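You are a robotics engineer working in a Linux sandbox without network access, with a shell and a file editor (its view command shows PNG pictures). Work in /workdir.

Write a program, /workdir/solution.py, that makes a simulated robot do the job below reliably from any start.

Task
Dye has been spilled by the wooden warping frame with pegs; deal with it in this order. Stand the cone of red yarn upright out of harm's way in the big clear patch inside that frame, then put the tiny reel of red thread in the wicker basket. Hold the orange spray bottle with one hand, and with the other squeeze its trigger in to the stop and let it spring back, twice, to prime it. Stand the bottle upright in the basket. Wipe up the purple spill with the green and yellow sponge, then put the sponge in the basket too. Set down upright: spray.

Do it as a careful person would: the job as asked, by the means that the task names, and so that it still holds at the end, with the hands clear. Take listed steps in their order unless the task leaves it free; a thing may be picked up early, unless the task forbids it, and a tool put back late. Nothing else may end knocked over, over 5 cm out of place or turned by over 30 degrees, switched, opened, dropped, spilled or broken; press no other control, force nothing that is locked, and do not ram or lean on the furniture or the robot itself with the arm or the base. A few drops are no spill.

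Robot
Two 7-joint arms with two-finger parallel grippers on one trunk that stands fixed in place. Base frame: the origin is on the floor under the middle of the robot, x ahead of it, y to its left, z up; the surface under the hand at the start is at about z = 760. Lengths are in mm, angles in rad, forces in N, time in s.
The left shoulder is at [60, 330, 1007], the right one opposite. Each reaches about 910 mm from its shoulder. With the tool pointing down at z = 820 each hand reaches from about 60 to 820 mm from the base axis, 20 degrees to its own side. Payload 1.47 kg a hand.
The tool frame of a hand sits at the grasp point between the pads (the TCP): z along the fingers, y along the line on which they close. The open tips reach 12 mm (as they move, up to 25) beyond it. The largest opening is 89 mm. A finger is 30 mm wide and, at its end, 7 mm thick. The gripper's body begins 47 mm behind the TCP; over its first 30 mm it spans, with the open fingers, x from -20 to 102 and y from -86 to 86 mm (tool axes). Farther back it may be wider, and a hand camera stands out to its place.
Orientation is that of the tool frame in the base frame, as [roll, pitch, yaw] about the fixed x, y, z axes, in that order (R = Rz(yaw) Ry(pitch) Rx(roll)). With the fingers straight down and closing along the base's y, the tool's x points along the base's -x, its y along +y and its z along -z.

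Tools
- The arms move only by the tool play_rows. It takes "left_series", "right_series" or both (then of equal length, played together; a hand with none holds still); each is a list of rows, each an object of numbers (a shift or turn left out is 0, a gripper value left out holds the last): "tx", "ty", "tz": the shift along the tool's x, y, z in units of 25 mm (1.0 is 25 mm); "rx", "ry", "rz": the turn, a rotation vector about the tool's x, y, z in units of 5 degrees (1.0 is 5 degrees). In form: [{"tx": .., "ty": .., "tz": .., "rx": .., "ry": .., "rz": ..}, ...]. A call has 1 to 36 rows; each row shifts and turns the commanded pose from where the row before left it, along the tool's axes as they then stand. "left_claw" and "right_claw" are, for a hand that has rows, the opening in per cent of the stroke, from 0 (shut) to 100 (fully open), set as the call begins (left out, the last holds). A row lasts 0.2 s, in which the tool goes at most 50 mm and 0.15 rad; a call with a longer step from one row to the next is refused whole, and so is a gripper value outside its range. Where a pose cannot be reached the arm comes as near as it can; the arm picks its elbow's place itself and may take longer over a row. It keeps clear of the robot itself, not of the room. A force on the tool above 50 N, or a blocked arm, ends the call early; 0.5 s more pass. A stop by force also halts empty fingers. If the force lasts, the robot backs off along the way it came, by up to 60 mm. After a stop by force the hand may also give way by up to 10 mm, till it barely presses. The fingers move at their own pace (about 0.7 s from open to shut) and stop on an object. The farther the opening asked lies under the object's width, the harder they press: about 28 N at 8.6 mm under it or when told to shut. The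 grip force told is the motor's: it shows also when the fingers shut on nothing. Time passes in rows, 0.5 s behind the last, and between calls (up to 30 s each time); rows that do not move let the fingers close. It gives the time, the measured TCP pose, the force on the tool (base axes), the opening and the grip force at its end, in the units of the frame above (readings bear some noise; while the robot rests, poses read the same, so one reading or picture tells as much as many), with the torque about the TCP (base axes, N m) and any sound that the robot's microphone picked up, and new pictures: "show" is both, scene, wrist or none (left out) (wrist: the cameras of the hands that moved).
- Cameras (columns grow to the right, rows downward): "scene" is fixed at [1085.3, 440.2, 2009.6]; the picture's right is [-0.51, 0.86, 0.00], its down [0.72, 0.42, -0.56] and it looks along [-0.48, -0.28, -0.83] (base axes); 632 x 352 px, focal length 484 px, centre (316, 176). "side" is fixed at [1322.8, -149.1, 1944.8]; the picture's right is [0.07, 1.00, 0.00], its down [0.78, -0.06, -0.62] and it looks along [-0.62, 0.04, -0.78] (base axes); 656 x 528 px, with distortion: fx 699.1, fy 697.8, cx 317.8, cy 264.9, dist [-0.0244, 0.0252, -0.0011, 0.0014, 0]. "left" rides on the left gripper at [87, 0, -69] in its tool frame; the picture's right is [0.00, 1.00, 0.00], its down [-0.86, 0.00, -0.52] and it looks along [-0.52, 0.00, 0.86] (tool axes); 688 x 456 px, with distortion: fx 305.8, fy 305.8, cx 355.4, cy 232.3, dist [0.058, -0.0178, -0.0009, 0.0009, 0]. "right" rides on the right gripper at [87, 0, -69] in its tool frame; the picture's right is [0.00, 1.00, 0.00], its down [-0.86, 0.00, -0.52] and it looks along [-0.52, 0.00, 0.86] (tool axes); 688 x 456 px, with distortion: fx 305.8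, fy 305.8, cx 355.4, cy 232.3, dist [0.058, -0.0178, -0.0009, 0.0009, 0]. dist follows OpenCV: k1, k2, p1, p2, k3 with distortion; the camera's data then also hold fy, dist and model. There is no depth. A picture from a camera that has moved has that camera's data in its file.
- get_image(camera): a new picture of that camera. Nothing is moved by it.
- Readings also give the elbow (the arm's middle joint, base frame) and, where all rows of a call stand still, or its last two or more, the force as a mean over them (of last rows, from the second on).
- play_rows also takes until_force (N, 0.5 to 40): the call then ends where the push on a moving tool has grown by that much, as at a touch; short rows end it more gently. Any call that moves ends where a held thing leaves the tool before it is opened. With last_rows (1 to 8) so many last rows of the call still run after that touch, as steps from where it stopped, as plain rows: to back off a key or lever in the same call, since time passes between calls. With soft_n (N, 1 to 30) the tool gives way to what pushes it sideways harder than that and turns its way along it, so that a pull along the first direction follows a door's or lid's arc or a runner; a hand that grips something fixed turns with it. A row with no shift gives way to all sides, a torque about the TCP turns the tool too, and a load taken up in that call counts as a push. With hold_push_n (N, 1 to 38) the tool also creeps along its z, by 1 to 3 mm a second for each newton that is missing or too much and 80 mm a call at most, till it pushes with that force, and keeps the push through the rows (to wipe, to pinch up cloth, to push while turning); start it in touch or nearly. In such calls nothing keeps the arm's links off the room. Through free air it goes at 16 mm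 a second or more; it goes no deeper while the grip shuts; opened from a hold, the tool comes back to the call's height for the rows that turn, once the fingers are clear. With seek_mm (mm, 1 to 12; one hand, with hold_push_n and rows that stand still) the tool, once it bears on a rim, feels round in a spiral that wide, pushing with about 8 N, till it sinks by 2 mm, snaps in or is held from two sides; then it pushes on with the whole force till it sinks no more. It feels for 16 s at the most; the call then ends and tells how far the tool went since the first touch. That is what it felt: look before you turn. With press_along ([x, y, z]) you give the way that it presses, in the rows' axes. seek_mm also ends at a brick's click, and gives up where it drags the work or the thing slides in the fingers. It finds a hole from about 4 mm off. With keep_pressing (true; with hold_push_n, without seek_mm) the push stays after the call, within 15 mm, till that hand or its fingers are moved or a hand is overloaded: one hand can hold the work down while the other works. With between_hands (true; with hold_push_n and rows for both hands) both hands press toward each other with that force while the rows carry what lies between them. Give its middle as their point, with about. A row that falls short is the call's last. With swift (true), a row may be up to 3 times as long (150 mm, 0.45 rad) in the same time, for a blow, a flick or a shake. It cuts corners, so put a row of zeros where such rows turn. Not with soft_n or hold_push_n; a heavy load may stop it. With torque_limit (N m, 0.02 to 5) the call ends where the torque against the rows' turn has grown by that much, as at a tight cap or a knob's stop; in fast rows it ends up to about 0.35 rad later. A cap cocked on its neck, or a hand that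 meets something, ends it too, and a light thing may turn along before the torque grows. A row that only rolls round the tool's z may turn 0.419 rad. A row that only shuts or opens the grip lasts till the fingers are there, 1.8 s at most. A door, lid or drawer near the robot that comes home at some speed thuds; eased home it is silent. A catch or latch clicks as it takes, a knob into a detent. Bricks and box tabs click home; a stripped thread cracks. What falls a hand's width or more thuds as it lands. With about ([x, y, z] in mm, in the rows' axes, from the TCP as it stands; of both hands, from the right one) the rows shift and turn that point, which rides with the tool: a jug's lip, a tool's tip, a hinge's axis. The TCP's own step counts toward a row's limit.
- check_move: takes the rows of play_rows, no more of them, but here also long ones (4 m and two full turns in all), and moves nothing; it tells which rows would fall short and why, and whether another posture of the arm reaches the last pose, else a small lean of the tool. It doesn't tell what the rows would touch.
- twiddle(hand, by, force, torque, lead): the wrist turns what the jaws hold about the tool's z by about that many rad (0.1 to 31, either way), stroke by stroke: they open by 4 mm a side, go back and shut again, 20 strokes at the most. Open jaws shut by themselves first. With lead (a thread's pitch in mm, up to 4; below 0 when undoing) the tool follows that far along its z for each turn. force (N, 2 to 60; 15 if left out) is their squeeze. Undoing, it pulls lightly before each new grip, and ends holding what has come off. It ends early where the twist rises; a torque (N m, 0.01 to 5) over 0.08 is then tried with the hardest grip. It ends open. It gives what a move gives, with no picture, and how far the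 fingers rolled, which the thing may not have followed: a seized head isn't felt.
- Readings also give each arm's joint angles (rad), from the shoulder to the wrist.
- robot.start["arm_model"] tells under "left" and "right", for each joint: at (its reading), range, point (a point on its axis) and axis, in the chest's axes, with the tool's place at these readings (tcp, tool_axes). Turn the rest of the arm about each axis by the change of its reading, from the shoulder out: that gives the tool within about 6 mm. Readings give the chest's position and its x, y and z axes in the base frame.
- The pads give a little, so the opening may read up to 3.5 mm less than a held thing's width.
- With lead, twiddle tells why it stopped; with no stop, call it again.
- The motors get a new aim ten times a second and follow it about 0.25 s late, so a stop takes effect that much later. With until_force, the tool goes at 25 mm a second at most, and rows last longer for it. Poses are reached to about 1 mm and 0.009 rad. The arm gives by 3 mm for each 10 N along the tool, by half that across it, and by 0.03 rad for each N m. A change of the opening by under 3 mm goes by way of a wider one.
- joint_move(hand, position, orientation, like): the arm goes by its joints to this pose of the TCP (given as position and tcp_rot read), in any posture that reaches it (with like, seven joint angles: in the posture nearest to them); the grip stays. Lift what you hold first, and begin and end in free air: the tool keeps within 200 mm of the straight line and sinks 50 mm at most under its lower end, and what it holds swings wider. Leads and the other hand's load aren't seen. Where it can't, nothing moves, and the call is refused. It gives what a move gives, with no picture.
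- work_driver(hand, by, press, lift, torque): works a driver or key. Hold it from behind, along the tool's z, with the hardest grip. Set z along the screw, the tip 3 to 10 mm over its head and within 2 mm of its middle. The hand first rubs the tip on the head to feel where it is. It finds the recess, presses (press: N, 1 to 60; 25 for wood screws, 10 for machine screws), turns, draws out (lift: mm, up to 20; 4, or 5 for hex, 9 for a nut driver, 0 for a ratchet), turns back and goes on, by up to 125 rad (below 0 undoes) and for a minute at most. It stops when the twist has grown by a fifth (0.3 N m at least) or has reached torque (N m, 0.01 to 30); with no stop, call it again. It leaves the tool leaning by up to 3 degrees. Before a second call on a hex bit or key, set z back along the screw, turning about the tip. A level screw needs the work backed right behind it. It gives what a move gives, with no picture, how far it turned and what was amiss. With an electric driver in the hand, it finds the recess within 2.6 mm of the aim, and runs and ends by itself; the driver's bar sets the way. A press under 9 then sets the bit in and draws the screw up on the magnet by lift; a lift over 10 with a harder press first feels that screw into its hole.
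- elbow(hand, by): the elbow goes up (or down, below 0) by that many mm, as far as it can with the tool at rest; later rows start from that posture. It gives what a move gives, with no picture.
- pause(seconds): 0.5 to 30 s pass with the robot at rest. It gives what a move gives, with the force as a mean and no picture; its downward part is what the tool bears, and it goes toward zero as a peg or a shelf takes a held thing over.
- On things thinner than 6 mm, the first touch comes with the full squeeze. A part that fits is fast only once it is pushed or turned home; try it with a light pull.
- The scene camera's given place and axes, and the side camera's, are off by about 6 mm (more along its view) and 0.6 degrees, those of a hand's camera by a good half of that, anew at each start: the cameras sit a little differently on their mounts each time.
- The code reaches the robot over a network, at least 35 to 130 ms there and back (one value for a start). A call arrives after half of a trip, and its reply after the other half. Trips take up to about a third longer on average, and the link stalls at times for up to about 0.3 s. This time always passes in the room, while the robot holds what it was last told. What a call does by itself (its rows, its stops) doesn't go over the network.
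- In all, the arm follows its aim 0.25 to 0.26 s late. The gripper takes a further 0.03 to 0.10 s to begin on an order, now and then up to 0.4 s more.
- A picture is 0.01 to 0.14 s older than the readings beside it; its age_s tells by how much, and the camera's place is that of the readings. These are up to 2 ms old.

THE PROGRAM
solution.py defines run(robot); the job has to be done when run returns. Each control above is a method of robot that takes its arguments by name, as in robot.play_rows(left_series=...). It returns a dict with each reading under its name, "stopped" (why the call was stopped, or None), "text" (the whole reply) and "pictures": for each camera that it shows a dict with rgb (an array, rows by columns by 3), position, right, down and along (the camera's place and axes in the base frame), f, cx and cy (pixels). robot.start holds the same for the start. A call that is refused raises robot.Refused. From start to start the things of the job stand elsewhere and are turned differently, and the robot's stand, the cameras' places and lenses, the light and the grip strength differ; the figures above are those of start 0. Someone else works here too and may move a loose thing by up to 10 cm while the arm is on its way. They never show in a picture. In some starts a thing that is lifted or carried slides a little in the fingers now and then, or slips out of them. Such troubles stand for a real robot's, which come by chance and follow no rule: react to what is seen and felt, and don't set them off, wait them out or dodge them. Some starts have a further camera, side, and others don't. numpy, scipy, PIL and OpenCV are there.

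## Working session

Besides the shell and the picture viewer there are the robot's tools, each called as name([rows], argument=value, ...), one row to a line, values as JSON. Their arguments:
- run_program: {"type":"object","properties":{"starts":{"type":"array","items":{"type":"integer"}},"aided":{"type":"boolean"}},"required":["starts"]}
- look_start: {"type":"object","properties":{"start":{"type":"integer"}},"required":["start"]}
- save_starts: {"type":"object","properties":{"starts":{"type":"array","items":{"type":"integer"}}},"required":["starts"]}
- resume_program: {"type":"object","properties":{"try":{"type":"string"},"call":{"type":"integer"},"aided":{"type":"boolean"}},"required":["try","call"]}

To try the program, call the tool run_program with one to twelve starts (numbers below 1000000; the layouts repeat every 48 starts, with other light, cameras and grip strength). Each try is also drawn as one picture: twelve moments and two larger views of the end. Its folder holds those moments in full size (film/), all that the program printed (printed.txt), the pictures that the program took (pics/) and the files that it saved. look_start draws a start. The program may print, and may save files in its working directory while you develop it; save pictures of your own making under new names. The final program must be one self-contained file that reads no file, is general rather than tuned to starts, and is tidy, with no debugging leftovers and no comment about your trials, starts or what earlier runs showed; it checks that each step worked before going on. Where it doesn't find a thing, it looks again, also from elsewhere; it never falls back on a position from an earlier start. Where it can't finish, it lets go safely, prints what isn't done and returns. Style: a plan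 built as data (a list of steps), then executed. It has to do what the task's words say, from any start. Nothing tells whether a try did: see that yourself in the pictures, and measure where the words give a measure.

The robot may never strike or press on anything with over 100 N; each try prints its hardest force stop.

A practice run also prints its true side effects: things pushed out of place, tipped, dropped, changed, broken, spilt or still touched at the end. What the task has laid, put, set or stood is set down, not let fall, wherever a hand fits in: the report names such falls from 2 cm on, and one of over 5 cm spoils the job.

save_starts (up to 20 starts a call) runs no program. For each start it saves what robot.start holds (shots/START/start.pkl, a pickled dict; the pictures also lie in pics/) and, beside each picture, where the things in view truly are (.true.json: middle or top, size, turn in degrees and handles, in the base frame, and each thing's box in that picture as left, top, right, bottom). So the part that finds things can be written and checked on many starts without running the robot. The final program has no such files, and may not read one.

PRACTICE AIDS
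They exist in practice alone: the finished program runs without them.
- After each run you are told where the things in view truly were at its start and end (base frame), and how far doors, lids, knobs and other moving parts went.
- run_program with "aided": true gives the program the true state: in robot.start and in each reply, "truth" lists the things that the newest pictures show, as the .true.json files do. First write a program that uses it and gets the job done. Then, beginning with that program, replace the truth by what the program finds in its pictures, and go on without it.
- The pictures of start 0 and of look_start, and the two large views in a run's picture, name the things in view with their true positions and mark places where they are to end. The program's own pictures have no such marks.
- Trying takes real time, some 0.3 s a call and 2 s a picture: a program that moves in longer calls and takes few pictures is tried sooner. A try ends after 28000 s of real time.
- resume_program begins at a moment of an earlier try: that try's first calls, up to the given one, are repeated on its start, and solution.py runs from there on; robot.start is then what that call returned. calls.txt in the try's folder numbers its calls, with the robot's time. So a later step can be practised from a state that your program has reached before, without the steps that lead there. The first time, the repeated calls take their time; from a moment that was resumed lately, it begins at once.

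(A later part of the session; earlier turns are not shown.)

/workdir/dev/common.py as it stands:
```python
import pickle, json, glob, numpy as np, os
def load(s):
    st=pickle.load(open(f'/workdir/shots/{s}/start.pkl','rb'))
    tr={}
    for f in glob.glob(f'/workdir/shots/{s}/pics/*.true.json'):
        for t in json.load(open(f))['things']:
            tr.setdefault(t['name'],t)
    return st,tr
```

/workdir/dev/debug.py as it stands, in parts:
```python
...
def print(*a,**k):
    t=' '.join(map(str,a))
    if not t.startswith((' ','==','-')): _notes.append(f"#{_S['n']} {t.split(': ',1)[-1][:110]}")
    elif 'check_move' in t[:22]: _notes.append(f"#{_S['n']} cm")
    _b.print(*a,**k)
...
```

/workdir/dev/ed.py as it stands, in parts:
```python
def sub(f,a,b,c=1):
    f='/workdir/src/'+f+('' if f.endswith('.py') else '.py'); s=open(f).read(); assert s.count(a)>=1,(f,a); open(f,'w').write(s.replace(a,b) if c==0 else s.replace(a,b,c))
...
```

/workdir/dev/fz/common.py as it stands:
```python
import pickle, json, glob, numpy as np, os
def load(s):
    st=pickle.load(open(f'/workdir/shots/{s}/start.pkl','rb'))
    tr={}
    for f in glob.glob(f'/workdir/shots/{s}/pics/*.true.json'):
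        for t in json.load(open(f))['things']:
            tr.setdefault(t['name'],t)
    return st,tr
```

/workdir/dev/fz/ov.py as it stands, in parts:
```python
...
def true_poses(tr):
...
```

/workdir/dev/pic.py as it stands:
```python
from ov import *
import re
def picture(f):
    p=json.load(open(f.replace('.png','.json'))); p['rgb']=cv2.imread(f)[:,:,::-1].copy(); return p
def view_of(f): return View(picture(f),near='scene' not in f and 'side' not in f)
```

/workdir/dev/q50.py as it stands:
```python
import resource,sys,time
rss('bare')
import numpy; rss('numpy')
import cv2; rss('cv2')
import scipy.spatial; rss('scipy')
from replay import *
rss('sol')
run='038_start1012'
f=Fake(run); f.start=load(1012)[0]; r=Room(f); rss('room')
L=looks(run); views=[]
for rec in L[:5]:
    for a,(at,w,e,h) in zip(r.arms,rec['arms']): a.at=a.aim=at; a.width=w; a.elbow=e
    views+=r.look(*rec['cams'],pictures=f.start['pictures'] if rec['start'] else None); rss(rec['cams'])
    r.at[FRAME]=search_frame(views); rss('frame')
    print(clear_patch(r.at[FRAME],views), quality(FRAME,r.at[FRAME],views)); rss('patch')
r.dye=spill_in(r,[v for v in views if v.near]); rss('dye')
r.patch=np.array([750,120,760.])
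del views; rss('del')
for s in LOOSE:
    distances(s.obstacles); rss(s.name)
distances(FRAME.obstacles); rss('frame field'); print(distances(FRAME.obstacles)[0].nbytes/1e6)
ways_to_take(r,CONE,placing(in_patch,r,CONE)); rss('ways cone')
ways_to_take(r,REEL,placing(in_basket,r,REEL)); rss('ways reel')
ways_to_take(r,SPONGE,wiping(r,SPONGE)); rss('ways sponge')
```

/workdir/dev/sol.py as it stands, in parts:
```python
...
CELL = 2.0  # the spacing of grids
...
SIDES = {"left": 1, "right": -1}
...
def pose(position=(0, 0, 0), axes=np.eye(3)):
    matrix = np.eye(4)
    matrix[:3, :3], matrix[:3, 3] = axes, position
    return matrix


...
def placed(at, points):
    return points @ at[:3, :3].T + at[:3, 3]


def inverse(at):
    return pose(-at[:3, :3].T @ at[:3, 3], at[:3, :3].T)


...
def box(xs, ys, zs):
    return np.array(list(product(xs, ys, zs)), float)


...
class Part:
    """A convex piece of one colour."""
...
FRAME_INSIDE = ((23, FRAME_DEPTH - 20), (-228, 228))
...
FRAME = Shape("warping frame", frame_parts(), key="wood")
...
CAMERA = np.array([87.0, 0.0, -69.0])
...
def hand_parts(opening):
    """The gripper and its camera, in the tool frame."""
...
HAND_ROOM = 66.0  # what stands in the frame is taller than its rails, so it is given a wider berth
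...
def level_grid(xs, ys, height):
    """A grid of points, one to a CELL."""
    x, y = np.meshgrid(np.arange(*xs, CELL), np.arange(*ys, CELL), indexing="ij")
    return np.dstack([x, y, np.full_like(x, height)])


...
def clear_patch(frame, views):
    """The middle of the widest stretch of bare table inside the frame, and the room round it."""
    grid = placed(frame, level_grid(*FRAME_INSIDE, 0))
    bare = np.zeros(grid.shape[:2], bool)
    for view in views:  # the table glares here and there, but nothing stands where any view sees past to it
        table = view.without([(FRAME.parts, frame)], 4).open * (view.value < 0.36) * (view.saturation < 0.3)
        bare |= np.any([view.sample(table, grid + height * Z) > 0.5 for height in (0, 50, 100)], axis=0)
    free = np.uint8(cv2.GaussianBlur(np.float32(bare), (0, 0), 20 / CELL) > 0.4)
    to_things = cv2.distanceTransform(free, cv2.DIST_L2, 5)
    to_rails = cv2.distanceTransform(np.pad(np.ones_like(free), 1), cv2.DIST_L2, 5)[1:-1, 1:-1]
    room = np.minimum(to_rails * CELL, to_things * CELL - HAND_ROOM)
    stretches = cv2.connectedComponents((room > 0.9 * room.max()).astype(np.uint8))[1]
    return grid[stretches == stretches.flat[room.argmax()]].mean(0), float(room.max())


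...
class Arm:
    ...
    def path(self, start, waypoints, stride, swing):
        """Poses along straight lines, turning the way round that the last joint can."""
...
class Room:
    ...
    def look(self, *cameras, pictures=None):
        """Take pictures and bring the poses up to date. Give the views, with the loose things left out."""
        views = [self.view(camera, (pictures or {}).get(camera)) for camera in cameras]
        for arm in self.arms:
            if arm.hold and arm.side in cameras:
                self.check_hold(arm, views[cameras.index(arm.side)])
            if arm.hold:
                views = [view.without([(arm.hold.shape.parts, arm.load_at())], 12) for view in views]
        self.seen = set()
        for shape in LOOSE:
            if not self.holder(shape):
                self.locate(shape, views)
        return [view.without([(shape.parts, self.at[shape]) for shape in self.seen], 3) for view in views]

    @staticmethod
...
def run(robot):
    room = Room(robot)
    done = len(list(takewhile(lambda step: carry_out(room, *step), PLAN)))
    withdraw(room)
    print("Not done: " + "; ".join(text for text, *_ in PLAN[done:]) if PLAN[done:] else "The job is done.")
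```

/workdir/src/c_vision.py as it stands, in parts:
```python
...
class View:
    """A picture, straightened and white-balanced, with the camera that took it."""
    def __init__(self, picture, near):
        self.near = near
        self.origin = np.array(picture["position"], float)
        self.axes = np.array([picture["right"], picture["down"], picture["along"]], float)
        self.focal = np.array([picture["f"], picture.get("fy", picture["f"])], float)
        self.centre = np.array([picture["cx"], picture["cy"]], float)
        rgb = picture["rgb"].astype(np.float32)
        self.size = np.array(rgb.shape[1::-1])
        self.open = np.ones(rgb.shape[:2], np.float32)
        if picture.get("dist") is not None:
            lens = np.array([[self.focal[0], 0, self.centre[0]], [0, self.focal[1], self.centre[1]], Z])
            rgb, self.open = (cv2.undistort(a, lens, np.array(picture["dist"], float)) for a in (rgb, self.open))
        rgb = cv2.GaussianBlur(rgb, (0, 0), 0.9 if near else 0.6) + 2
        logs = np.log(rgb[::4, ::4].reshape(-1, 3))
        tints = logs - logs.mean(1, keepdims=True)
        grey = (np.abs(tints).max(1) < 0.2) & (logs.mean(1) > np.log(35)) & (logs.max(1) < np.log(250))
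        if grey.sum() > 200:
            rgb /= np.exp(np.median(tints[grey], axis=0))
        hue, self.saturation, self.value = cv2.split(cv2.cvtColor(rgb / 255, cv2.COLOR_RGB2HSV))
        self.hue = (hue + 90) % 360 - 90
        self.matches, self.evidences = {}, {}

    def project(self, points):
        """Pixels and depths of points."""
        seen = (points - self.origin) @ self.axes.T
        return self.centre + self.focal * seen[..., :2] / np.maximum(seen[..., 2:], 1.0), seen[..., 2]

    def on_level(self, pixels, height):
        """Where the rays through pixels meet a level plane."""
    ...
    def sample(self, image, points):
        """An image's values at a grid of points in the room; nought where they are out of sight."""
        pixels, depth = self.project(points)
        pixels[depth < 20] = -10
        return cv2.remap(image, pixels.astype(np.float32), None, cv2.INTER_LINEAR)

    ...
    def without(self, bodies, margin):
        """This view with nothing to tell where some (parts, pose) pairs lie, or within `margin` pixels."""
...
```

View /workdir/dev/r.png

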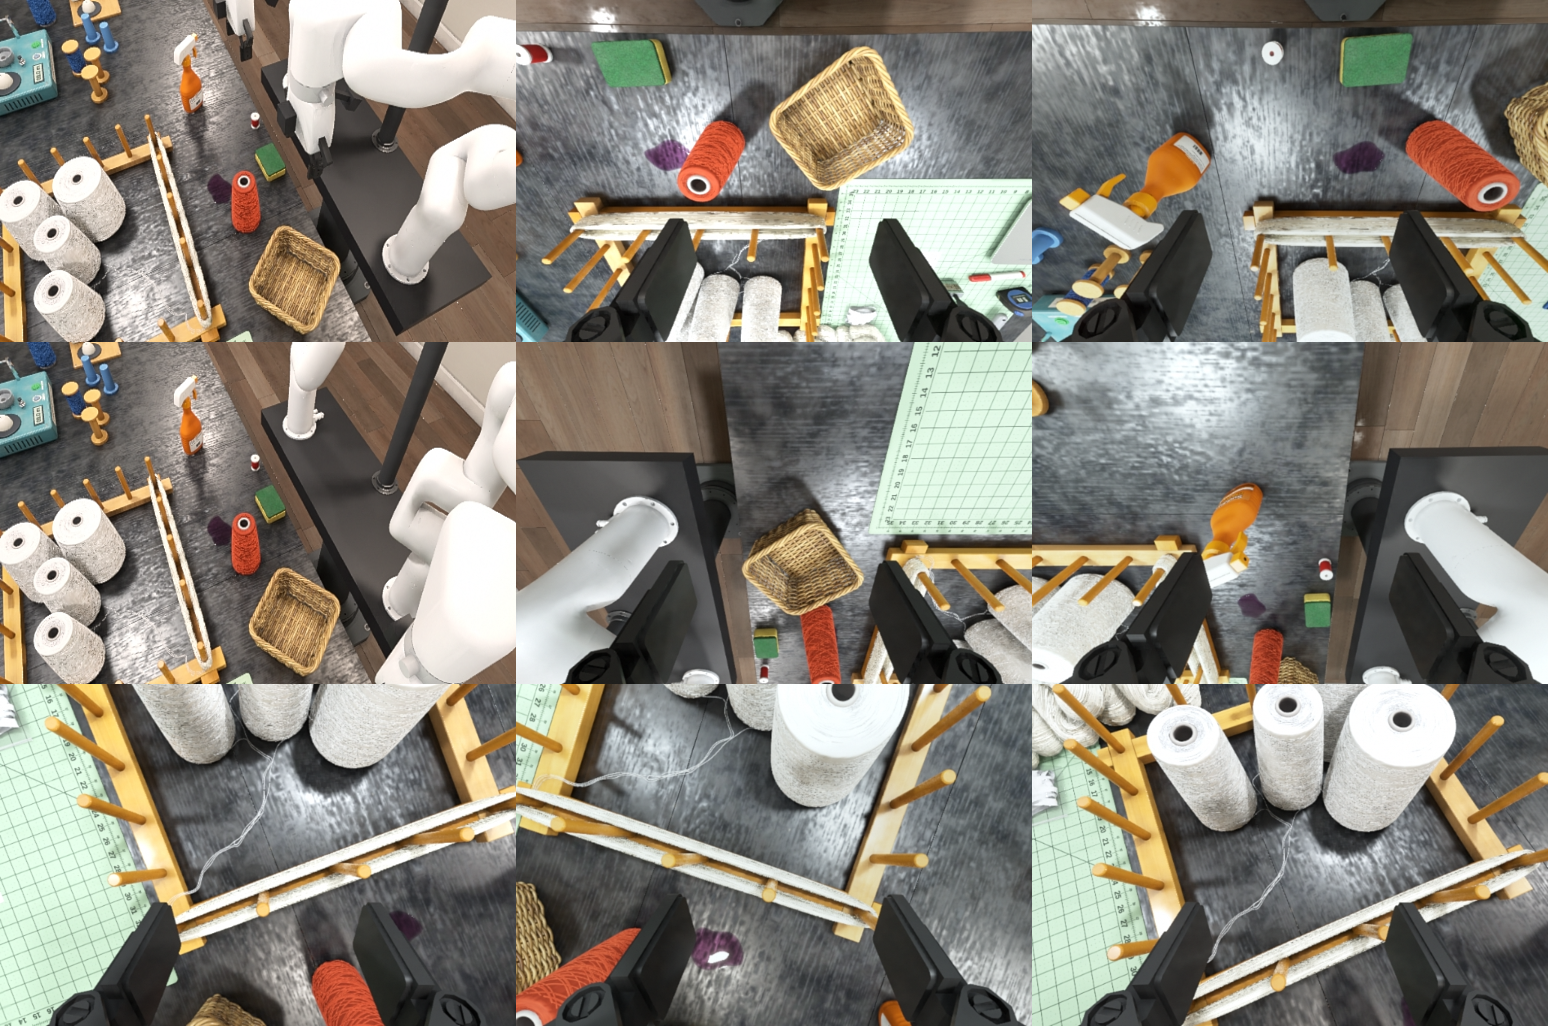

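```bash
cd /workdir/dev; ls ../runs/038_start1093/pics ../runs/032_start184/pics | head -50; cat ov.py | head -40; cat ../runs/038_start1093/pics/*004*.json | head -c 900
```

```text
../runs/032_start184/pics:
000_left.json
000_left.png
000_right.json
000_right.png
000_scene.json
000_scene.png
000_side.json
000_side.png
007_scene.json
007_scene.png
008_left.json
008_left.png
009_right.json
009_right.png
013_left.json
013_left.png
014_scene.json
014_scene.png
016_scene.json
016_scene.png
017_left.json
017_left.png
018_right.json
018_right.png
023_left.json
023_left.png
026_left.json
026_left.png
029_left.json
029_left.png
036_left.json
036_left.png
043_left.json
043_left.png
046_scene.json
046_scene.png
047_left.json
047_left.png
048_right.json
048_right.png
053_right.json
053_right.png
055_right.json
055_right.png
060_right.json
060_right.png
064_right.json
064_right.png
066_right.json
from common import *
from sol import *
def overlay(view,rgb,items,scale=1):
    im=rgb[:,:,::-1].copy()
    im=cv2.resize(im,None,fx=scale,fy=scale,interpolation=cv2.INTER_CUBIC)
    for shape,at in items:
        for part,o in view.outlines(shape.parts if hasattr(shape,'parts') else shape,at):
            cv2.polylines(im,[(((o+.5)*scale-.5)*16).astype(np.int32)],True,(255,255,0),1,cv2.LINE_AA,4)
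    return im
def straight(p):
    if p.get('dist') is None: return p['rgb']
    K=np.array([[p['f'],0,p['cx']],[0,p.get('fy',p['f']),p['cy']],[0,0,1]])
    return cv2.undistort(np.ascontiguousarray(p['rgb']),K,np.array(p['dist'],float))
def true_poses(tr):
    out={}
    def c(n): return np.array(tr[n]['centre'],float)
    def up(shape,n,add=0):
        if n in tr and tr[n]['tilt']<3:
            ax=turn(Z,tr[n]['yaw']+add); out[shape]=pose(c(n)-ax@shape.middle,ax)
    up(CONE,'small yarn cone'); up(REEL,'thread spool'); up(BASKET,'wicker basket'); up(BOTTLE,'stain remover spray',180)
    if 'stain remover spray' in tr and 'stain remover spray trigger' in tr and tr['stain remover spray']['tilt']>=3:
        t=tr['stain remover spray']; g=tr['stain remover spray trigger']
        ya=unit(-np.array(g['axis'])); cc=np.array(t['centre']); pv=np.array(g['pivot'])-cc
        pv-=ya*(pv@ya); e1=unit(pv); e2=np.cross(ya,e1); best=None
        for s in (1,-1):
            a=np.arctan2(27,90.5)*s; za=e1*np.cos(a)+e2*np.sin(a); xa=unit(pv-90.5*za)
            err=np.linalg.norm(np.array(g['handles'][0])-cc-38*xa-63*za)
            if best is None or err<best[0]: best=(err,xa,za)
        _,xa,za=best; xa=unit(xa-za*(xa@za)); out[BOTTLE]=pose(cc-9.5*xa-112.5*za,np.c_[xa,np.cross(za,xa),za])
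    if 'sponge' in tr:
        k=np.array(tr['sponge']['corners'])[:,:2]; e=[k[1]-k[0],k[2]-k[1]]; e=max(e,key=np.linalg.norm)
        ax=turn(Z,np.degrees(np.arctan2(e[1],e[0]))); out[SPONGE]=pose(c('sponge')-ax@SPONGE.middle,ax)
    if 'space inside the warping board' in tr: out[FRAME]=pose(np.array(tr['space inside the warping board']['top'])-[124,120,0])
    return outcat: '../runs/038_start1093/pics/*004*.json': No such file or directory
```

```bash
cd /workdir/dev; cat > q52.py <<'E'
from pic import *
import sys
CAM=np.array([[0,1,0],[-.857,0,-.515],[-.515,0,.857]])
def hand_of(p):
    ax=np.array([p['right'],p['down'],p['along']]).T@CAM
    return pose(np.array(p['position'])-ax@CAMERA,ax)
def views_of(run):
    fs=sorted(glob.glob(f'/workdir/runs/{run}/pics/*.png')); s=int(run.split('start')[1])
    st,tr=load(s%48); F=true_poses(tr).get(FRAME)
    first=[f for f in fs if '/000_' in f and 'side' not in f]; rest=[f for f in fs if '/000_' not in f][:4]
    out=[]
    for group,parked in ((first,0),(rest[:3],1),(rest[3:],1)):
        ps={os.path.basename(f)[4:-4]:picture(f) for f in group}
        hands=[(hand_parts(89),hand_of(p)) for c,p in ps.items() if c!='scene']
        for c,p in ps.items():
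            v=View(p,near=c!='scene'); bodies=list(hands)
            if not parked:
                cube=box(*[(-60,60)]*3)
                bodies+=[([Part('arm',cube+st[h+'_elbow'],cube+placed(hand_of(ps[h]),-247*Z))],np.eye(4)) for h in SIDES if h!=c]
            out.append(v.without(bodies,9 if v.near else 4))
    return F,out
def variant(frame,views,limit):
    grid = placed(frame, level_grid(*FRAME_INSIDE, 0))
    bare = np.zeros(grid.shape[:2], bool); lims=[]
    for view in views:
        grey=view.without([(FRAME.parts, frame)], 4).open*(view.saturation<0.3)
        l=limit(view,grey,grid); lims.append(l)
        table = grey * (view.value < l)
        bare |= np.any([view.sample(table, grid + height * Z) > 0.5 for height in (0, 50, 100)], axis=0)
    free = np.uint8(cv2.GaussianBlur(np.float32(bare), (0, 0), 20 / CELL) > 0.4)
    to_things = cv2.distanceTransform(free, cv2.DIST_L2, 5)
    to_rails = cv2.distanceTransform(np.pad(np.ones_like(free), 1), cv2.DIST_L2, 5)[1:-1, 1:-1]
    room = np.minimum(to_rails * CELL, to_things * CELL - HAND_ROOM)
    stretches = cv2.connectedComponents((room > 0.9 * room.max()).astype(np.uint8))[1]
    return grid[stretches == stretches.flat[room.argmax()]].mean(0), float(room.max()), lims, bare
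def white(k,q=90):
    def f(view,grey,grid):
        vals=np.concatenate([view.sample(view.value,grid+h*Z)[view.sample(grey,grid+h*Z)>0.9] for h in (0,100)])
        return k*np.percentile(vals,q) if len(vals)>500 else 0
    return f
V={'old':lambda *a:.36,'w.40':white(.4),'w.45':white(.45),'w.5':white(.5),'w.55':white(.55),'f.45':lambda *a:.45}
if __name__=='__main__':
    runs={}
    for r in sorted(os.listdir('/workdir/runs')):
        if r[:3]>='026' and len(glob.glob(f'/workdir/runs/{r}/pics/*.png'))>7 and len(glob.glob(f'/workdir/runs/{r}/pics/000*.png'))>2: runs[int(r.split('start')[1])]=r
    for r in list(runs.values())[int(sys.argv[1])::2]:
        F,views=views_of(r)
        if F is None: continue
        txt=r
        for n,l in V.items():
            p,free,lims,_=variant(F,views,l); e=placed(inverse(F),p)[:2]-(124,120)
            txt+=f' |{n} {e[0]:4.0f}{e[1]:5.0f} f{free:4.0f}'
        print(txt,np.round(lims[-1],2),flush=True)
E
(python3 q52.py 0 > a0.txt 2>&1 & python3 q52.py 1 > a1.txt 2>&1; wait); cat a0.txt a1.txt | cut -c5- | sed 's/ |[a-z.0-9]* /|/g'
```

```text
start120| -10  -15 f  94| -10  -15 f  94| -10  -16 f  94| -10  -17 f  94|  -9  -20 f  96|  -6  -14 f  99 0.45
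start122| -13  -26 f  92| -14  -24 f  91| -13  -26 f  91| -13  -26 f  92| -11  -26 f  94| -10  -25 f  94 0.45
start124|  -6  -25 f  99|  -6  -25 f  98|  -6  -25 f  99|  -6  -25 f  99|  -4  -27 f 100|   4  -20 f 109 0.45
start126| -10  -25 f  95| -10   26 f  82| -10  -25 f  95|  -8  -26 f  96|  -7  -27 f  98|  -6  -25 f  98 0.45
start128|  -4  -19 f 100|  -7  -20 f  98|  -6  -20 f  98|  -6  -20 f  98|  -4  -21 f 100|   9   -8 f 112 0.45
start130| -13  -19 f  92| -13  -20 f  91| -12  -19 f  92| -12  -19 f  93| -11  -20 f  94|   1  -13 f 104 0.45
start132|  -9  -20 f  96| -10  -20 f  94|  -9  -20 f  96|  -8  -20 f  96|  -6  -20 f  98|  -7  -20 f  98 0.45
start134| -11  -24 f  93| -12  -22 f  92| -11  -23 f  93| -11  -22 f  94| -10  -23 f  94|  -4  -19 f 101 0.45
start136|  -5  -17 f  99|  -5  -17 f  99|  -4  -17 f 100|  -3  -17 f 101|  -1  -16 f 103|  -3  -15 f 102 0.45
start138| -10  -16 f  95| -11  -17 f  94| -10  -16 f  94|  -8  -18 f  96|  -6  -19 f  98|  -2  -16 f 102 0.45
start140| -15  -28 f  90| -15  -29 f  89| -15  -29 f  90| -13  -31 f  91| -12  -28 f  92| -11  -26 f  94 0.45
start142| -12  -21 f  92| -13  -21 f  92| -13  -21 f  92| -12  -21 f  92| -12  -20 f  93| -10  -23 f  94 0.45
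start144|  -8  -16 f  97|  -9  -15 f  95|  -9  -16 f  96|  -8  -18 f  96|  -6  -20 f  98|   1  -13 f 106 0.45
start146|  -4  -24 f 100|  -6  -24 f  98|  -6  -24 f  99|  -4  -25 f 100|  -1  -24 f 103|  11  -20 f 114 0.45
start148| -15  -22 f  89|  -5   34 f  74| -16  -21 f  89| -15  -22 f  90| -14  -21 f  90| -13  -21 f  92 0.45
start150| -10  -21 f  95| -10  -23 f  95|  -9  -25 f  96|  -8  -29 f  96|  -4  -37 f 100|  -4  -33 f 100 0.45
start152|  -6  -17 f  98|  -8  -17 f  97|  -6  -19 f  98|  -6  -21 f  99|  -4  -23 f 100|  -1  -17 f 103 0.45
start154|  -9  -20 f  96| -10  -20 f  95| -10  -26 f  95|  -8  -29 f  96|  -8  -31 f  97|   8  -12 f 112 0.45
start156|  -5  -13 f  98|  -6  -13 f  98|  -5  -14 f  98|  -4  -16 f 100|  -2  -17 f 102|   4  -12 f 108 0.45
start158|  -6  -18 f  99|  -6  -19 f  98|  -6  -18 f  99|  -4  -21 f 100|  -3  -20 f 102|  -2  -18 f 102 0.45
start160|  -8  -23 f  96| -10  -20 f  95|  -9  -23 f  96|  -8  -23 f  96|  -7  -23 f  98|   8  -16 f 111 0.45
start162| -13  -22 f  92| -14  -21 f  90| -14  -22 f  91| -13  -22 f  92| -12  -23 f  92|  -1  -12 f 102 0.45
start197| -15  -11 f  88| -16  -12 f  87| -16  -12 f  88| -16  -13 f  88| -14  -16 f  90|  -3   -9 f 102 0.45
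start293| -14  -26 f  90| -15  -26 f  90| -14  -26 f  91| -13  -28 f  91| -13  -28 f  92| -13  -28 f  92 0.45
start389| -13  -33 f  92| -15  -31 f  90| -14  -31 f  91| -13  -32 f  92| -13  -33 f  92|  14  -12 f 116 0.45
start485|  -6   -8 f  98| -17  -24 f  88| -17  -25 f  88| -16  -25 f  88| -15  -27 f  90|  38  -16 f 125 0.45
start165| -15  -18 f  90| -15  -18 f  89| -15  -18 f  90| -15  -18 f  90| -14  -18 f  90| -13  -17 f  92 0.45
start167| -12  -26 f  92| -13  -26 f  92| -13  -27 f  92| -12  -26 f  92| -11  -27 f  94| -10  -26 f  94 0.45
start169| -14  -23 f  90| -15  -24 f  90| -14  -28 f  90| -13  -33 f  92| -11  -41 f  94| -11  -35 f  94 0.45
start171|  -9  -16 f  96| -15  -25 f  90| -14  -25 f  91| -13  -26 f  92| -11  -28 f  93|  12   -8 f 112 0.45
start173|  -6  -19 f  99|  -7  -20 f  98|  -6  -19 f  98|  -6  -19 f  99|  -4  -20 f 100|  -1  -16 f 104 0.45
start211|  -6  -18 f  98|  -7  -19 f  98|  -6  -18 f  98|  -4  -21 f 100|  -3  -19 f 102|  -4  -16 f 102 0.45
start176|  -9  -26 f  96| -11  -26 f  94| -10  -25 f  95|  -8  -26 f  96|  -6  -25 f  98|  -6  -23 f  99 0.45
start178| -10  -20 f  94| -11  -20 f  94| -10  -20 f  94| -10  -19 f  95|  -8  -20 f  96|  -8  -20 f  96 0.45
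start180|  -1  -15 f 104|  -1  -16 f 102|  -1  -16 f 103|  -1  -16 f 104|   1  -15 f 106|  10   -9 f 112 0.45
start182|  -9  -25 f  96|  -6   25 f  83|  -9  -25 f  96|  -9  -26 f  96|  -8  -27 f  97|   4  -24 f 108 0.45
start190| -14  -16 f  90| -15  -17 f  89| -15  -16 f  90| -14  -17 f  90| -13  -18 f  91| -13  -18 f  92 0.45
start533| -13  -22 f  92| -15  -20 f  90| -14  -21 f  91| -13  -22 f  92| -13  -24 f  92| -11  -26 f  94 0.45
start1003|  10   -9 f 112| -14  -38 f  91| -13  -45 f  92| -13  -47 f  93| -11  -47 f  94|  75  -30 f 140 0.45
start1008| -13  -12 f  91| -13  -12 f  90| -13  -12 f  91| -12  -13 f  92| -10  -13 f  94| -11  -12 f  92 0.45
start1027| -12  -27 f  94| -50 -155 f  52| -11  -27 f  94| -11  -27 f  94|  -9  -25 f  96|  -9  -26 f  96 0.45
start1059|  -8  -19 f  97| -10  -17 f  95|  -9  -19 f  96|  -8  -19 f  97|  -6  -19 f  98|  29  -15 f 122 0.45
start1093| -12  -21 f  92| -14  -21 f  91| -13  -21 f  92| -12  -21 f  92| -11  -22 f  93|  -1  -11 f 104 0.45
start121| -10  -19 f  94| -12  -18 f  93| -10  -19 f  94| -10  -19 f  95|  -8  -21 f  97|  -8  -21 f  96 0.45
start123| -13  -20 f  92| -14  -19 f  90| -13  -21 f  92| -13  -21 f  92| -11  -21 f  94|   9   -7 f 111 0.45
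start125|  -9  -22 f  96| -10  -21 f  95| -10  -22 f  95|  -8  -25 f  96|  -6  -28 f  98|  -6  -22 f  98 0.45
start127| -14  -26 f  90| -14  -26 f  90| -14  -26 f  90| -13  -27 f  92| -12  -27 f  92|  -8  -20 f  96 0.45
start129| -11  -16 f  93| -12  -16 f  92| -11  -16 f  92| -11  -16 f  93| -10  -18 f  94| -10  -18 f  94 0.45
start131|  -8  -21 f  96| -10  -21 f  94| -10  -20 f  95|  -8  -21 f  96|  -6  -23 f  98|  10  -16 f 114 0.45
start133| -11  -25 f  94|  -9   25 f  84| -10   19 f  88| -10  -24 f  95|  -9  -25 f  96|  -9  -25 f  96 0.45
start135| -19  -21 f  86| -19  -23 f  86| -19  -25 f  87| -18  -30 f  88| -17  -31 f  89|  -9  -14 f  95 0.45
start137|  -9  -22 f  96| -10  -21 f  95|  -9  -22 f  96|  -8  -22 f  96|  -8  -23 f  97|  -8  -21 f  98 0.45
start139| -13  -18 f  92| -14  -17 f  90| -14  -16 f  91| -13  -18 f  92| -12  -18 f  92|   9   -6 f 110 0.45
start141| -19  -21 f  86| -19  -21 f  86| -18  -21 f  86| -17  -21 f  87| -17  -21 f  88| -17  -21 f  88 0.45
start143| -11  -20 f  94|  20   46 f  60| -11  -20 f  94| -10  -20 f  95|  -7  -21 f  98|  10   -7 f 111 0.45
start145| -11  -21 f  93| -13  -21 f  92| -13  -20 f  92| -12  -20 f  92| -11  -21 f  94|   4  -12 f 108 0.45
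start147|  -6  -20 f  99|  -6  -20 f  98|  -6  -21 f  98|  -6  -20 f  99|  -4  -22 f 100|   6  -16 f 109 0.45
start149| -11  -35 f  93| -13  -33 f  92| -13  -33 f  92| -12  -32 f  93| -11  -33 f  94|  -6  -29 f  99 0.45
start151|  -8  -19 f  96|  -9  -19 f  96|  -8  -19 f  96|  -6  -20 f  98|  -4  -20 f 100|  -3  -19 f 101 0.45
start153| -10  -23 f  94| -11  -23 f  94| -11  -24 f  94| -10  -23 f  95|  -9  -23 f  96|  -2  -17 f 102 0.45
start155|  -9  -24 f  96| -10  -24 f  95|  -9  -28 f  96|  -8  -34 f  97|  -5  -34 f 100|   6  -13 f 111 0.45
start157| -11  -24 f  94| -12  -23 f  92| -11  -24 f  94| -11  -24 f  94| -10  -23 f  95|   5   -7 f 109 0.45
start159| -12  -24 f  92| -13  -24 f  92| -13  -23 f  92| -12  -22 f  93| -11  -23 f  94| -10  -24 f  94 0.45
start161| -13  -22 f  92| -14  -21 f  91| -13  -22 f  92| -12  -23 f  92| -10  -24 f  94| -11  -24 f  94 0.45
start163|  -6  -35 f  98| -11  -30 f  95|  -9  -31 f  96|  -8  -32 f  96|  -7  -33 f  98|  25  -25 f 128 0.45
start245| -16  -28 f  89| -17  -27 f  88| -16  -29 f  89| -16  -28 f  90| -15  -28 f  90| -13  -28 f  91 0.45
start341| -14  -15 f  90| -14  -16 f  89| -15  -16 f  90| -14  -16 f  90| -14  -17 f  91| -10  -16 f  94 0.45
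start437| -12  -15 f  92| -14  -14 f  90| -13  -14 f  90| -12  -15 f  91| -12  -16 f  92|  -2   -9 f 102 0.45
start164|  -7  -27 f  98|  -9  -29 f  96|  -8  -29 f  97|  -6  -31 f  99|  -2  -33 f 103|  16  -17 f 119 0.45
start166|  -7  -24 f  98| -10  -25 f  95|  -9  -26 f  96|  -8  -25 f  97|  -5  -26 f 100|  15  -12 f 117 0.45
start168|  -6  -18 f  98|  -8  -18 f  96|  -8  -17 f  96|  -6  -18 f  98|  -5  -17 f 100|  17   -9 f 116 0.45
start170| -13  -21 f  92| -15  -21 f  90| -14  -21 f  90| -14  -20 f  91| -13  -21 f  91|   2  -13 f 106 0.45
start172|  -8  -18 f  96|  -8  -18 f  96|  -8  -18 f  97|  -6  -22 f  98|  -4  -25 f 100|  -6  -19 f  98 0.45
start174| -12  -18 f  92| -14  -17 f  91| -12  -19 f  92| -11  -21 f  94|  -9  -21 f  96| -10  -19 f  95 0.45
start175| -11  -12 f  93| -12  -12 f  92| -11  -12 f  92| -10  -12 f  94|  -9  -13 f  94|  -9  -14 f  96 0.45
start177| -15  -20 f  89| -16  -19 f  88| -15  -20 f  89| -15  -20 f  90| -14  -20 f  90|  -0   -7 f 104 0.45
start179|  -8  -20 f  96|  -9  -20 f  96|  -9  -20 f  96|  -8  -21 f  97|  -6  -19 f 100|   2  -13 f 106 0.45
start181| -10  -20 f  95| -14  -22 f  90| -14  -22 f  91| -13  -23 f  92| -10  -21 f  95|  18  -12 f 118 0.45
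start184| -10  -44 f  90|  -9  -14 f  94|  -9  -13 f  95|  -8  -15 f  96|  -6  -15 f  98|  -4  -14 f 100 0.45
start259|  -1   23 f  86|  42   54 f  52|  -4  -18 f 100|  -3  -19 f 101|  -3  -19 f 102|  -3  -19 f 101 0.45
start1001| -13  -22 f  92| -14  -21 f  90| -13  -22 f  92| -13  -22 f  92| -12  -21 f  92|   7  -13 f 110 0.45
start1005|  -8  -23 f  96|  -9  -23 f  96|  -9  -23 f  96|  -8  -23 f  96|  -7  -23 f  98|  -7  -23 f  98 0.45
start1012|  43   60 f  47|  39   57 f  50|  23   43 f  64|  -9  -12 f  94|  -9  -13 f  95| -10  -12 f  94 0.45
start1049|  -8  -17 f  96|  -8  -17 f  96|  -8  -18 f  96|  -7  -17 f  98|  -6  -18 f  98|  -6  -17 f  98 0.45
start1061| -13  -37 f  92| -13  -38 f  92| -13  -38 f  93| -12  -42 f  94| -11  -43 f  94| -11  -41 f  94 0.45
start1097| -14  -25 f  90|  13   43 f  64| -14  -25 f  91| -13  -27 f  92| -12  -27 f  93| -13  -27 f  92 0.45
```

```bash
cd /workdir/dev; cat > q53.py <<'E'
from q52 import *
runs={}
for r in sorted(os.listdir('/workdir/runs')):
    if r[:3]>='026' and len(glob.glob(f'/workdir/runs/{r}/pics/*.png'))>7 and len(glob.glob(f'/workdir/runs/{r}/pics/000*.png'))>2: runs[int(r.split('start')[1])]=r
out={}
for r in list(runs.values())[int(sys.argv[1])::2]:
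    F,views=views_of(r)
    if F is None: continue
    out[r]=[variant(F,views,white(k))[3] for k in (.5,.55)]
pickle.dump(out,open(f'q53_{sys.argv[1]}.pkl','wb'))
E
(python3 q53.py 0 & python3 q53.py 1; wait); cat > q54.py <<'E'
from q52 import *
D={**pickle.load(open('q53_0.pkl','rb')),**pickle.load(open('q53_1.pkl','rb'))}
grid=level_grid(*FRAME_INSIDE,0)
for k,H,fr in product((0,1),(66,76,86),(.9,.8,.7)):
    E=[]
    for r,b in D.items():
        free = np.uint8(cv2.GaussianBlur(np.float32(b[k]), (0, 0), 20 / CELL) > 0.4)
        to_things = cv2.distanceTransform(free, cv2.DIST_L2, 5)
        to_rails = cv2.distanceTransform(np.pad(np.ones_like(free), 1), cv2.DIST_L2, 5)[1:-1, 1:-1]
        room = np.minimum(to_rails * CELL, to_things * CELL - H)
        st = cv2.connectedComponents((room > fr * room.max()).astype(np.uint8))[1]
        E.append([*(grid[st == st.flat[room.argmax()]].mean(0)[:2]-(124,120)),room.max()])
    E=np.array(E); print(k,H,fr,'min',E.min(0).round(),'med',np.median(E,0).round(),'max',E.max(0).round())
E
python3 q54.py; grep -A12 '"space inside' ../shots/0/pics/*scene.true.json | tr -d ' \n' | cut -c1-500
```

```text
0 66 0.9 min [-18. -47.  87.] med [-10. -21.  94.] max [ -1. -12. 104.]
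0 66 0.8 min [-18. -47.  87.] med [-11. -21.  94.] max [ -2. -13. 104.]
0 66 0.7 min [-19. -48.  87.] med [-11. -22.  94.] max [ -3. -14. 104.]
0 76 0.9 min [-23. -45.  82.] med [-15. -17.  90.] max [-6. -8. 99.]
0 76 0.8 min [-23. -44.  82.] med [-16. -17.  90.] max [-7. -8. 99.]
0 76 0.7 min [-24. -44.  82.] med [-16. -18.  90.] max [ -8. -10.  99.]
0 86 0.9 min [-28. -42.  77.] med [-21. -13.  84.] max [-10.  -2.  94.]
0 86 0.8 min [-29. -40.  77.] med [-21. -12.  84.] max [-12.  -4.  94.]
0 86 0.7 min [-28. -41.  77.] med [-21. -13.  84.] max [-13.  -5.  94.]
1 66 0.9 min [-17. -47.  88.] med [ -9. -22.  96.] max [  1. -13. 106.]
1 66 0.8 min [-17. -47.  88.] med [-10. -21.  96.] max [  0. -13. 106.]
1 66 0.7 min [-18. -48.  88.] med [-10. -22.  96.] max [ -0. -14. 106.]
1 76 0.9 min [-22. -44.  83.] med [-14. -18.  90.] max [ -3.  -8. 101.]
1 76 0.8 min [-22. -43.  83.] med [-15. -17.  90.] max [ -5.  -9. 101.]
1 76 0.7 min [-23. -45.  83.] med [-15. -18.  90.] max [ -6.  -9. 101.]
1 86 0.9 min [-26. -40.  78.] med [-19. -14.  85.] max [-8. -3. 96.]
1 86 0.8 min [-27. -40.  78.] med [-20. -13.  85.] max [-10.  -4.  96.]
1 86 0.7 min [-27. -41.  78.] med [-20. -14.  85.] max [-11.  -5.  96.]
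{"time_s":0.0,"things":[{"name":"smallyarncone","centre":[491.0,50.0,847.0],"size":[82.0,82.0,174.0],"yaw":-134.0,"tilt":0,"foot_top_z":[760.0,934.0],"box":[286,175,314,227]},{"name":"spaceinsidethewarpingboard","top":[750.0,70.0,760.0],"size":[170.0,140.0],"yaw":-90.0},{"name":"threadspool","centre":[454.0,-265.0,781.0],"size":[28.0,28.0,43.0],"yaw":68.0,"tilt":0,"foot_top_z":[760.0,803.0],"box":[214,153,225,168]},{"name":"wickerbasket","centre":[361.0,256.0,805.0],"size":[190.0,190.0,90.0],"ya
```

```bash
cd /workdir/dev; cat > e9.py <<'E'
from ed import *
sub('e_find.py','''        table = view.without([(FRAME.parts, frame)], 4).open * (view.value < 0.36) * (view.saturation < 0.3)
        bare |= np.any([view.sample(table, grid + height * Z) > 0.5 for height in (0, 50, 100)], axis=0)
''','''        grey = view.without([(FRAME.parts, frame)], 4).open * (view.saturation < 0.3)
        shades = np.concatenate([view.sample(view.value, level)[view.sample(grey, level) > 0.9]
                                 for level in (grid, grid + 100 * Z)])
        if len(shades) > 500:
            table = grey * (view.value < np.percentile(shades, 90) / 2)  # far darker than the white yarn
            bare |= np.any([view.sample(table, grid + height * Z) > 0.5 for height in (0, 50, 100)], axis=0)
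''')
sub('c_vision.py','''        self.matches, self.evidences = {}, {}

''','''        self.matches, self.evidences = {}, {}

    def lightened(self):
        """This view without the colour maps that have been worked out for it, which take much memory."""
        self.matches, self.evidences = {}, {}
        return self

''')
sub('g_room.py','''        return [view.without([(shape.parts, self.at[shape]) for shape in self.seen], 3) for view in views]
''','''        return [view.without([(shape.parts, self.at[shape]) for shape in self.seen], 3).lightened() for view in views]
''')
E
PYTHONPATH=. python3 e9.py; bash build.sh debug; python3 q50.py; awk 'length>120' sol.py
```

```text
bare 10 MB now, peak 10
numpy 27 MB now, peak 27
cv2 43 MB now, peak 43
scipy 77 MB now, peak 77
sol 88 MB now, peak 87
room 91 MB now, peak 94
('scene', 'left', 'right') 131 MB now, peak 199
frame 132 MB now, peak 199
(array([786.12903226, 174.41935484, 760.        ]), 54.0) 0.49073507563803104
patch 135 MB now, peak 199
('scene', 'left', 'right') 156 MB now, peak 230
frame 164 MB now, peak 230
(array([788.42105263, 178.49122807, 760.        ]), 54.0) 0.4961810851988714
patch 166 MB now, peak 230
('left',) 181 MB now, peak 230
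frame 181 MB now, peak 230
(array([741.4796201 , 110.85968575, 760.        ]), 94.0) 0.635291420962313
patch 181 MB now, peak 230
('right',) 194 MB now, peak 230
frame 194 MB now, peak 230
(array([742.54545455, 107.06993007, 760.        ]), 93.78297424316406) 0.6404506350112275
patch 194 MB now, peak 230
('left',) 201 MB now, peak 230
frame 201 MB now, peak 230
(array([741.4375, 107.35  , 760.    ]), 94.0) 0.642348283099561
patch 201 MB now, peak 230
dye 209 MB now, peak 230
del 177 MB now, peak 230
cone of red yarn 177 MB now, peak 230
spray bottle 177 MB now, peak 230
wicker basket 177 MB now, peak 230
sponge 177 MB now, peak 230
reel of red thread 177 MB now, peak 230
frame field 221 MB now, peak 230
46.24224
ways cone 221 MB now, peak 230
ways reel 221 MB now, peak 230
ways sponge 221 MB now, peak 230
```

```bash
cd /workdir/dev; nohup sh -c 'for i in $(seq 1 240); do echo $(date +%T) $(free -m | awk "/Mem/{print \$7}") $(ps -eo rss --sort=-rss | sed -n 2p); sleep 15; done' > mem.txt 2>&1 &
```

```text
(no output)
```

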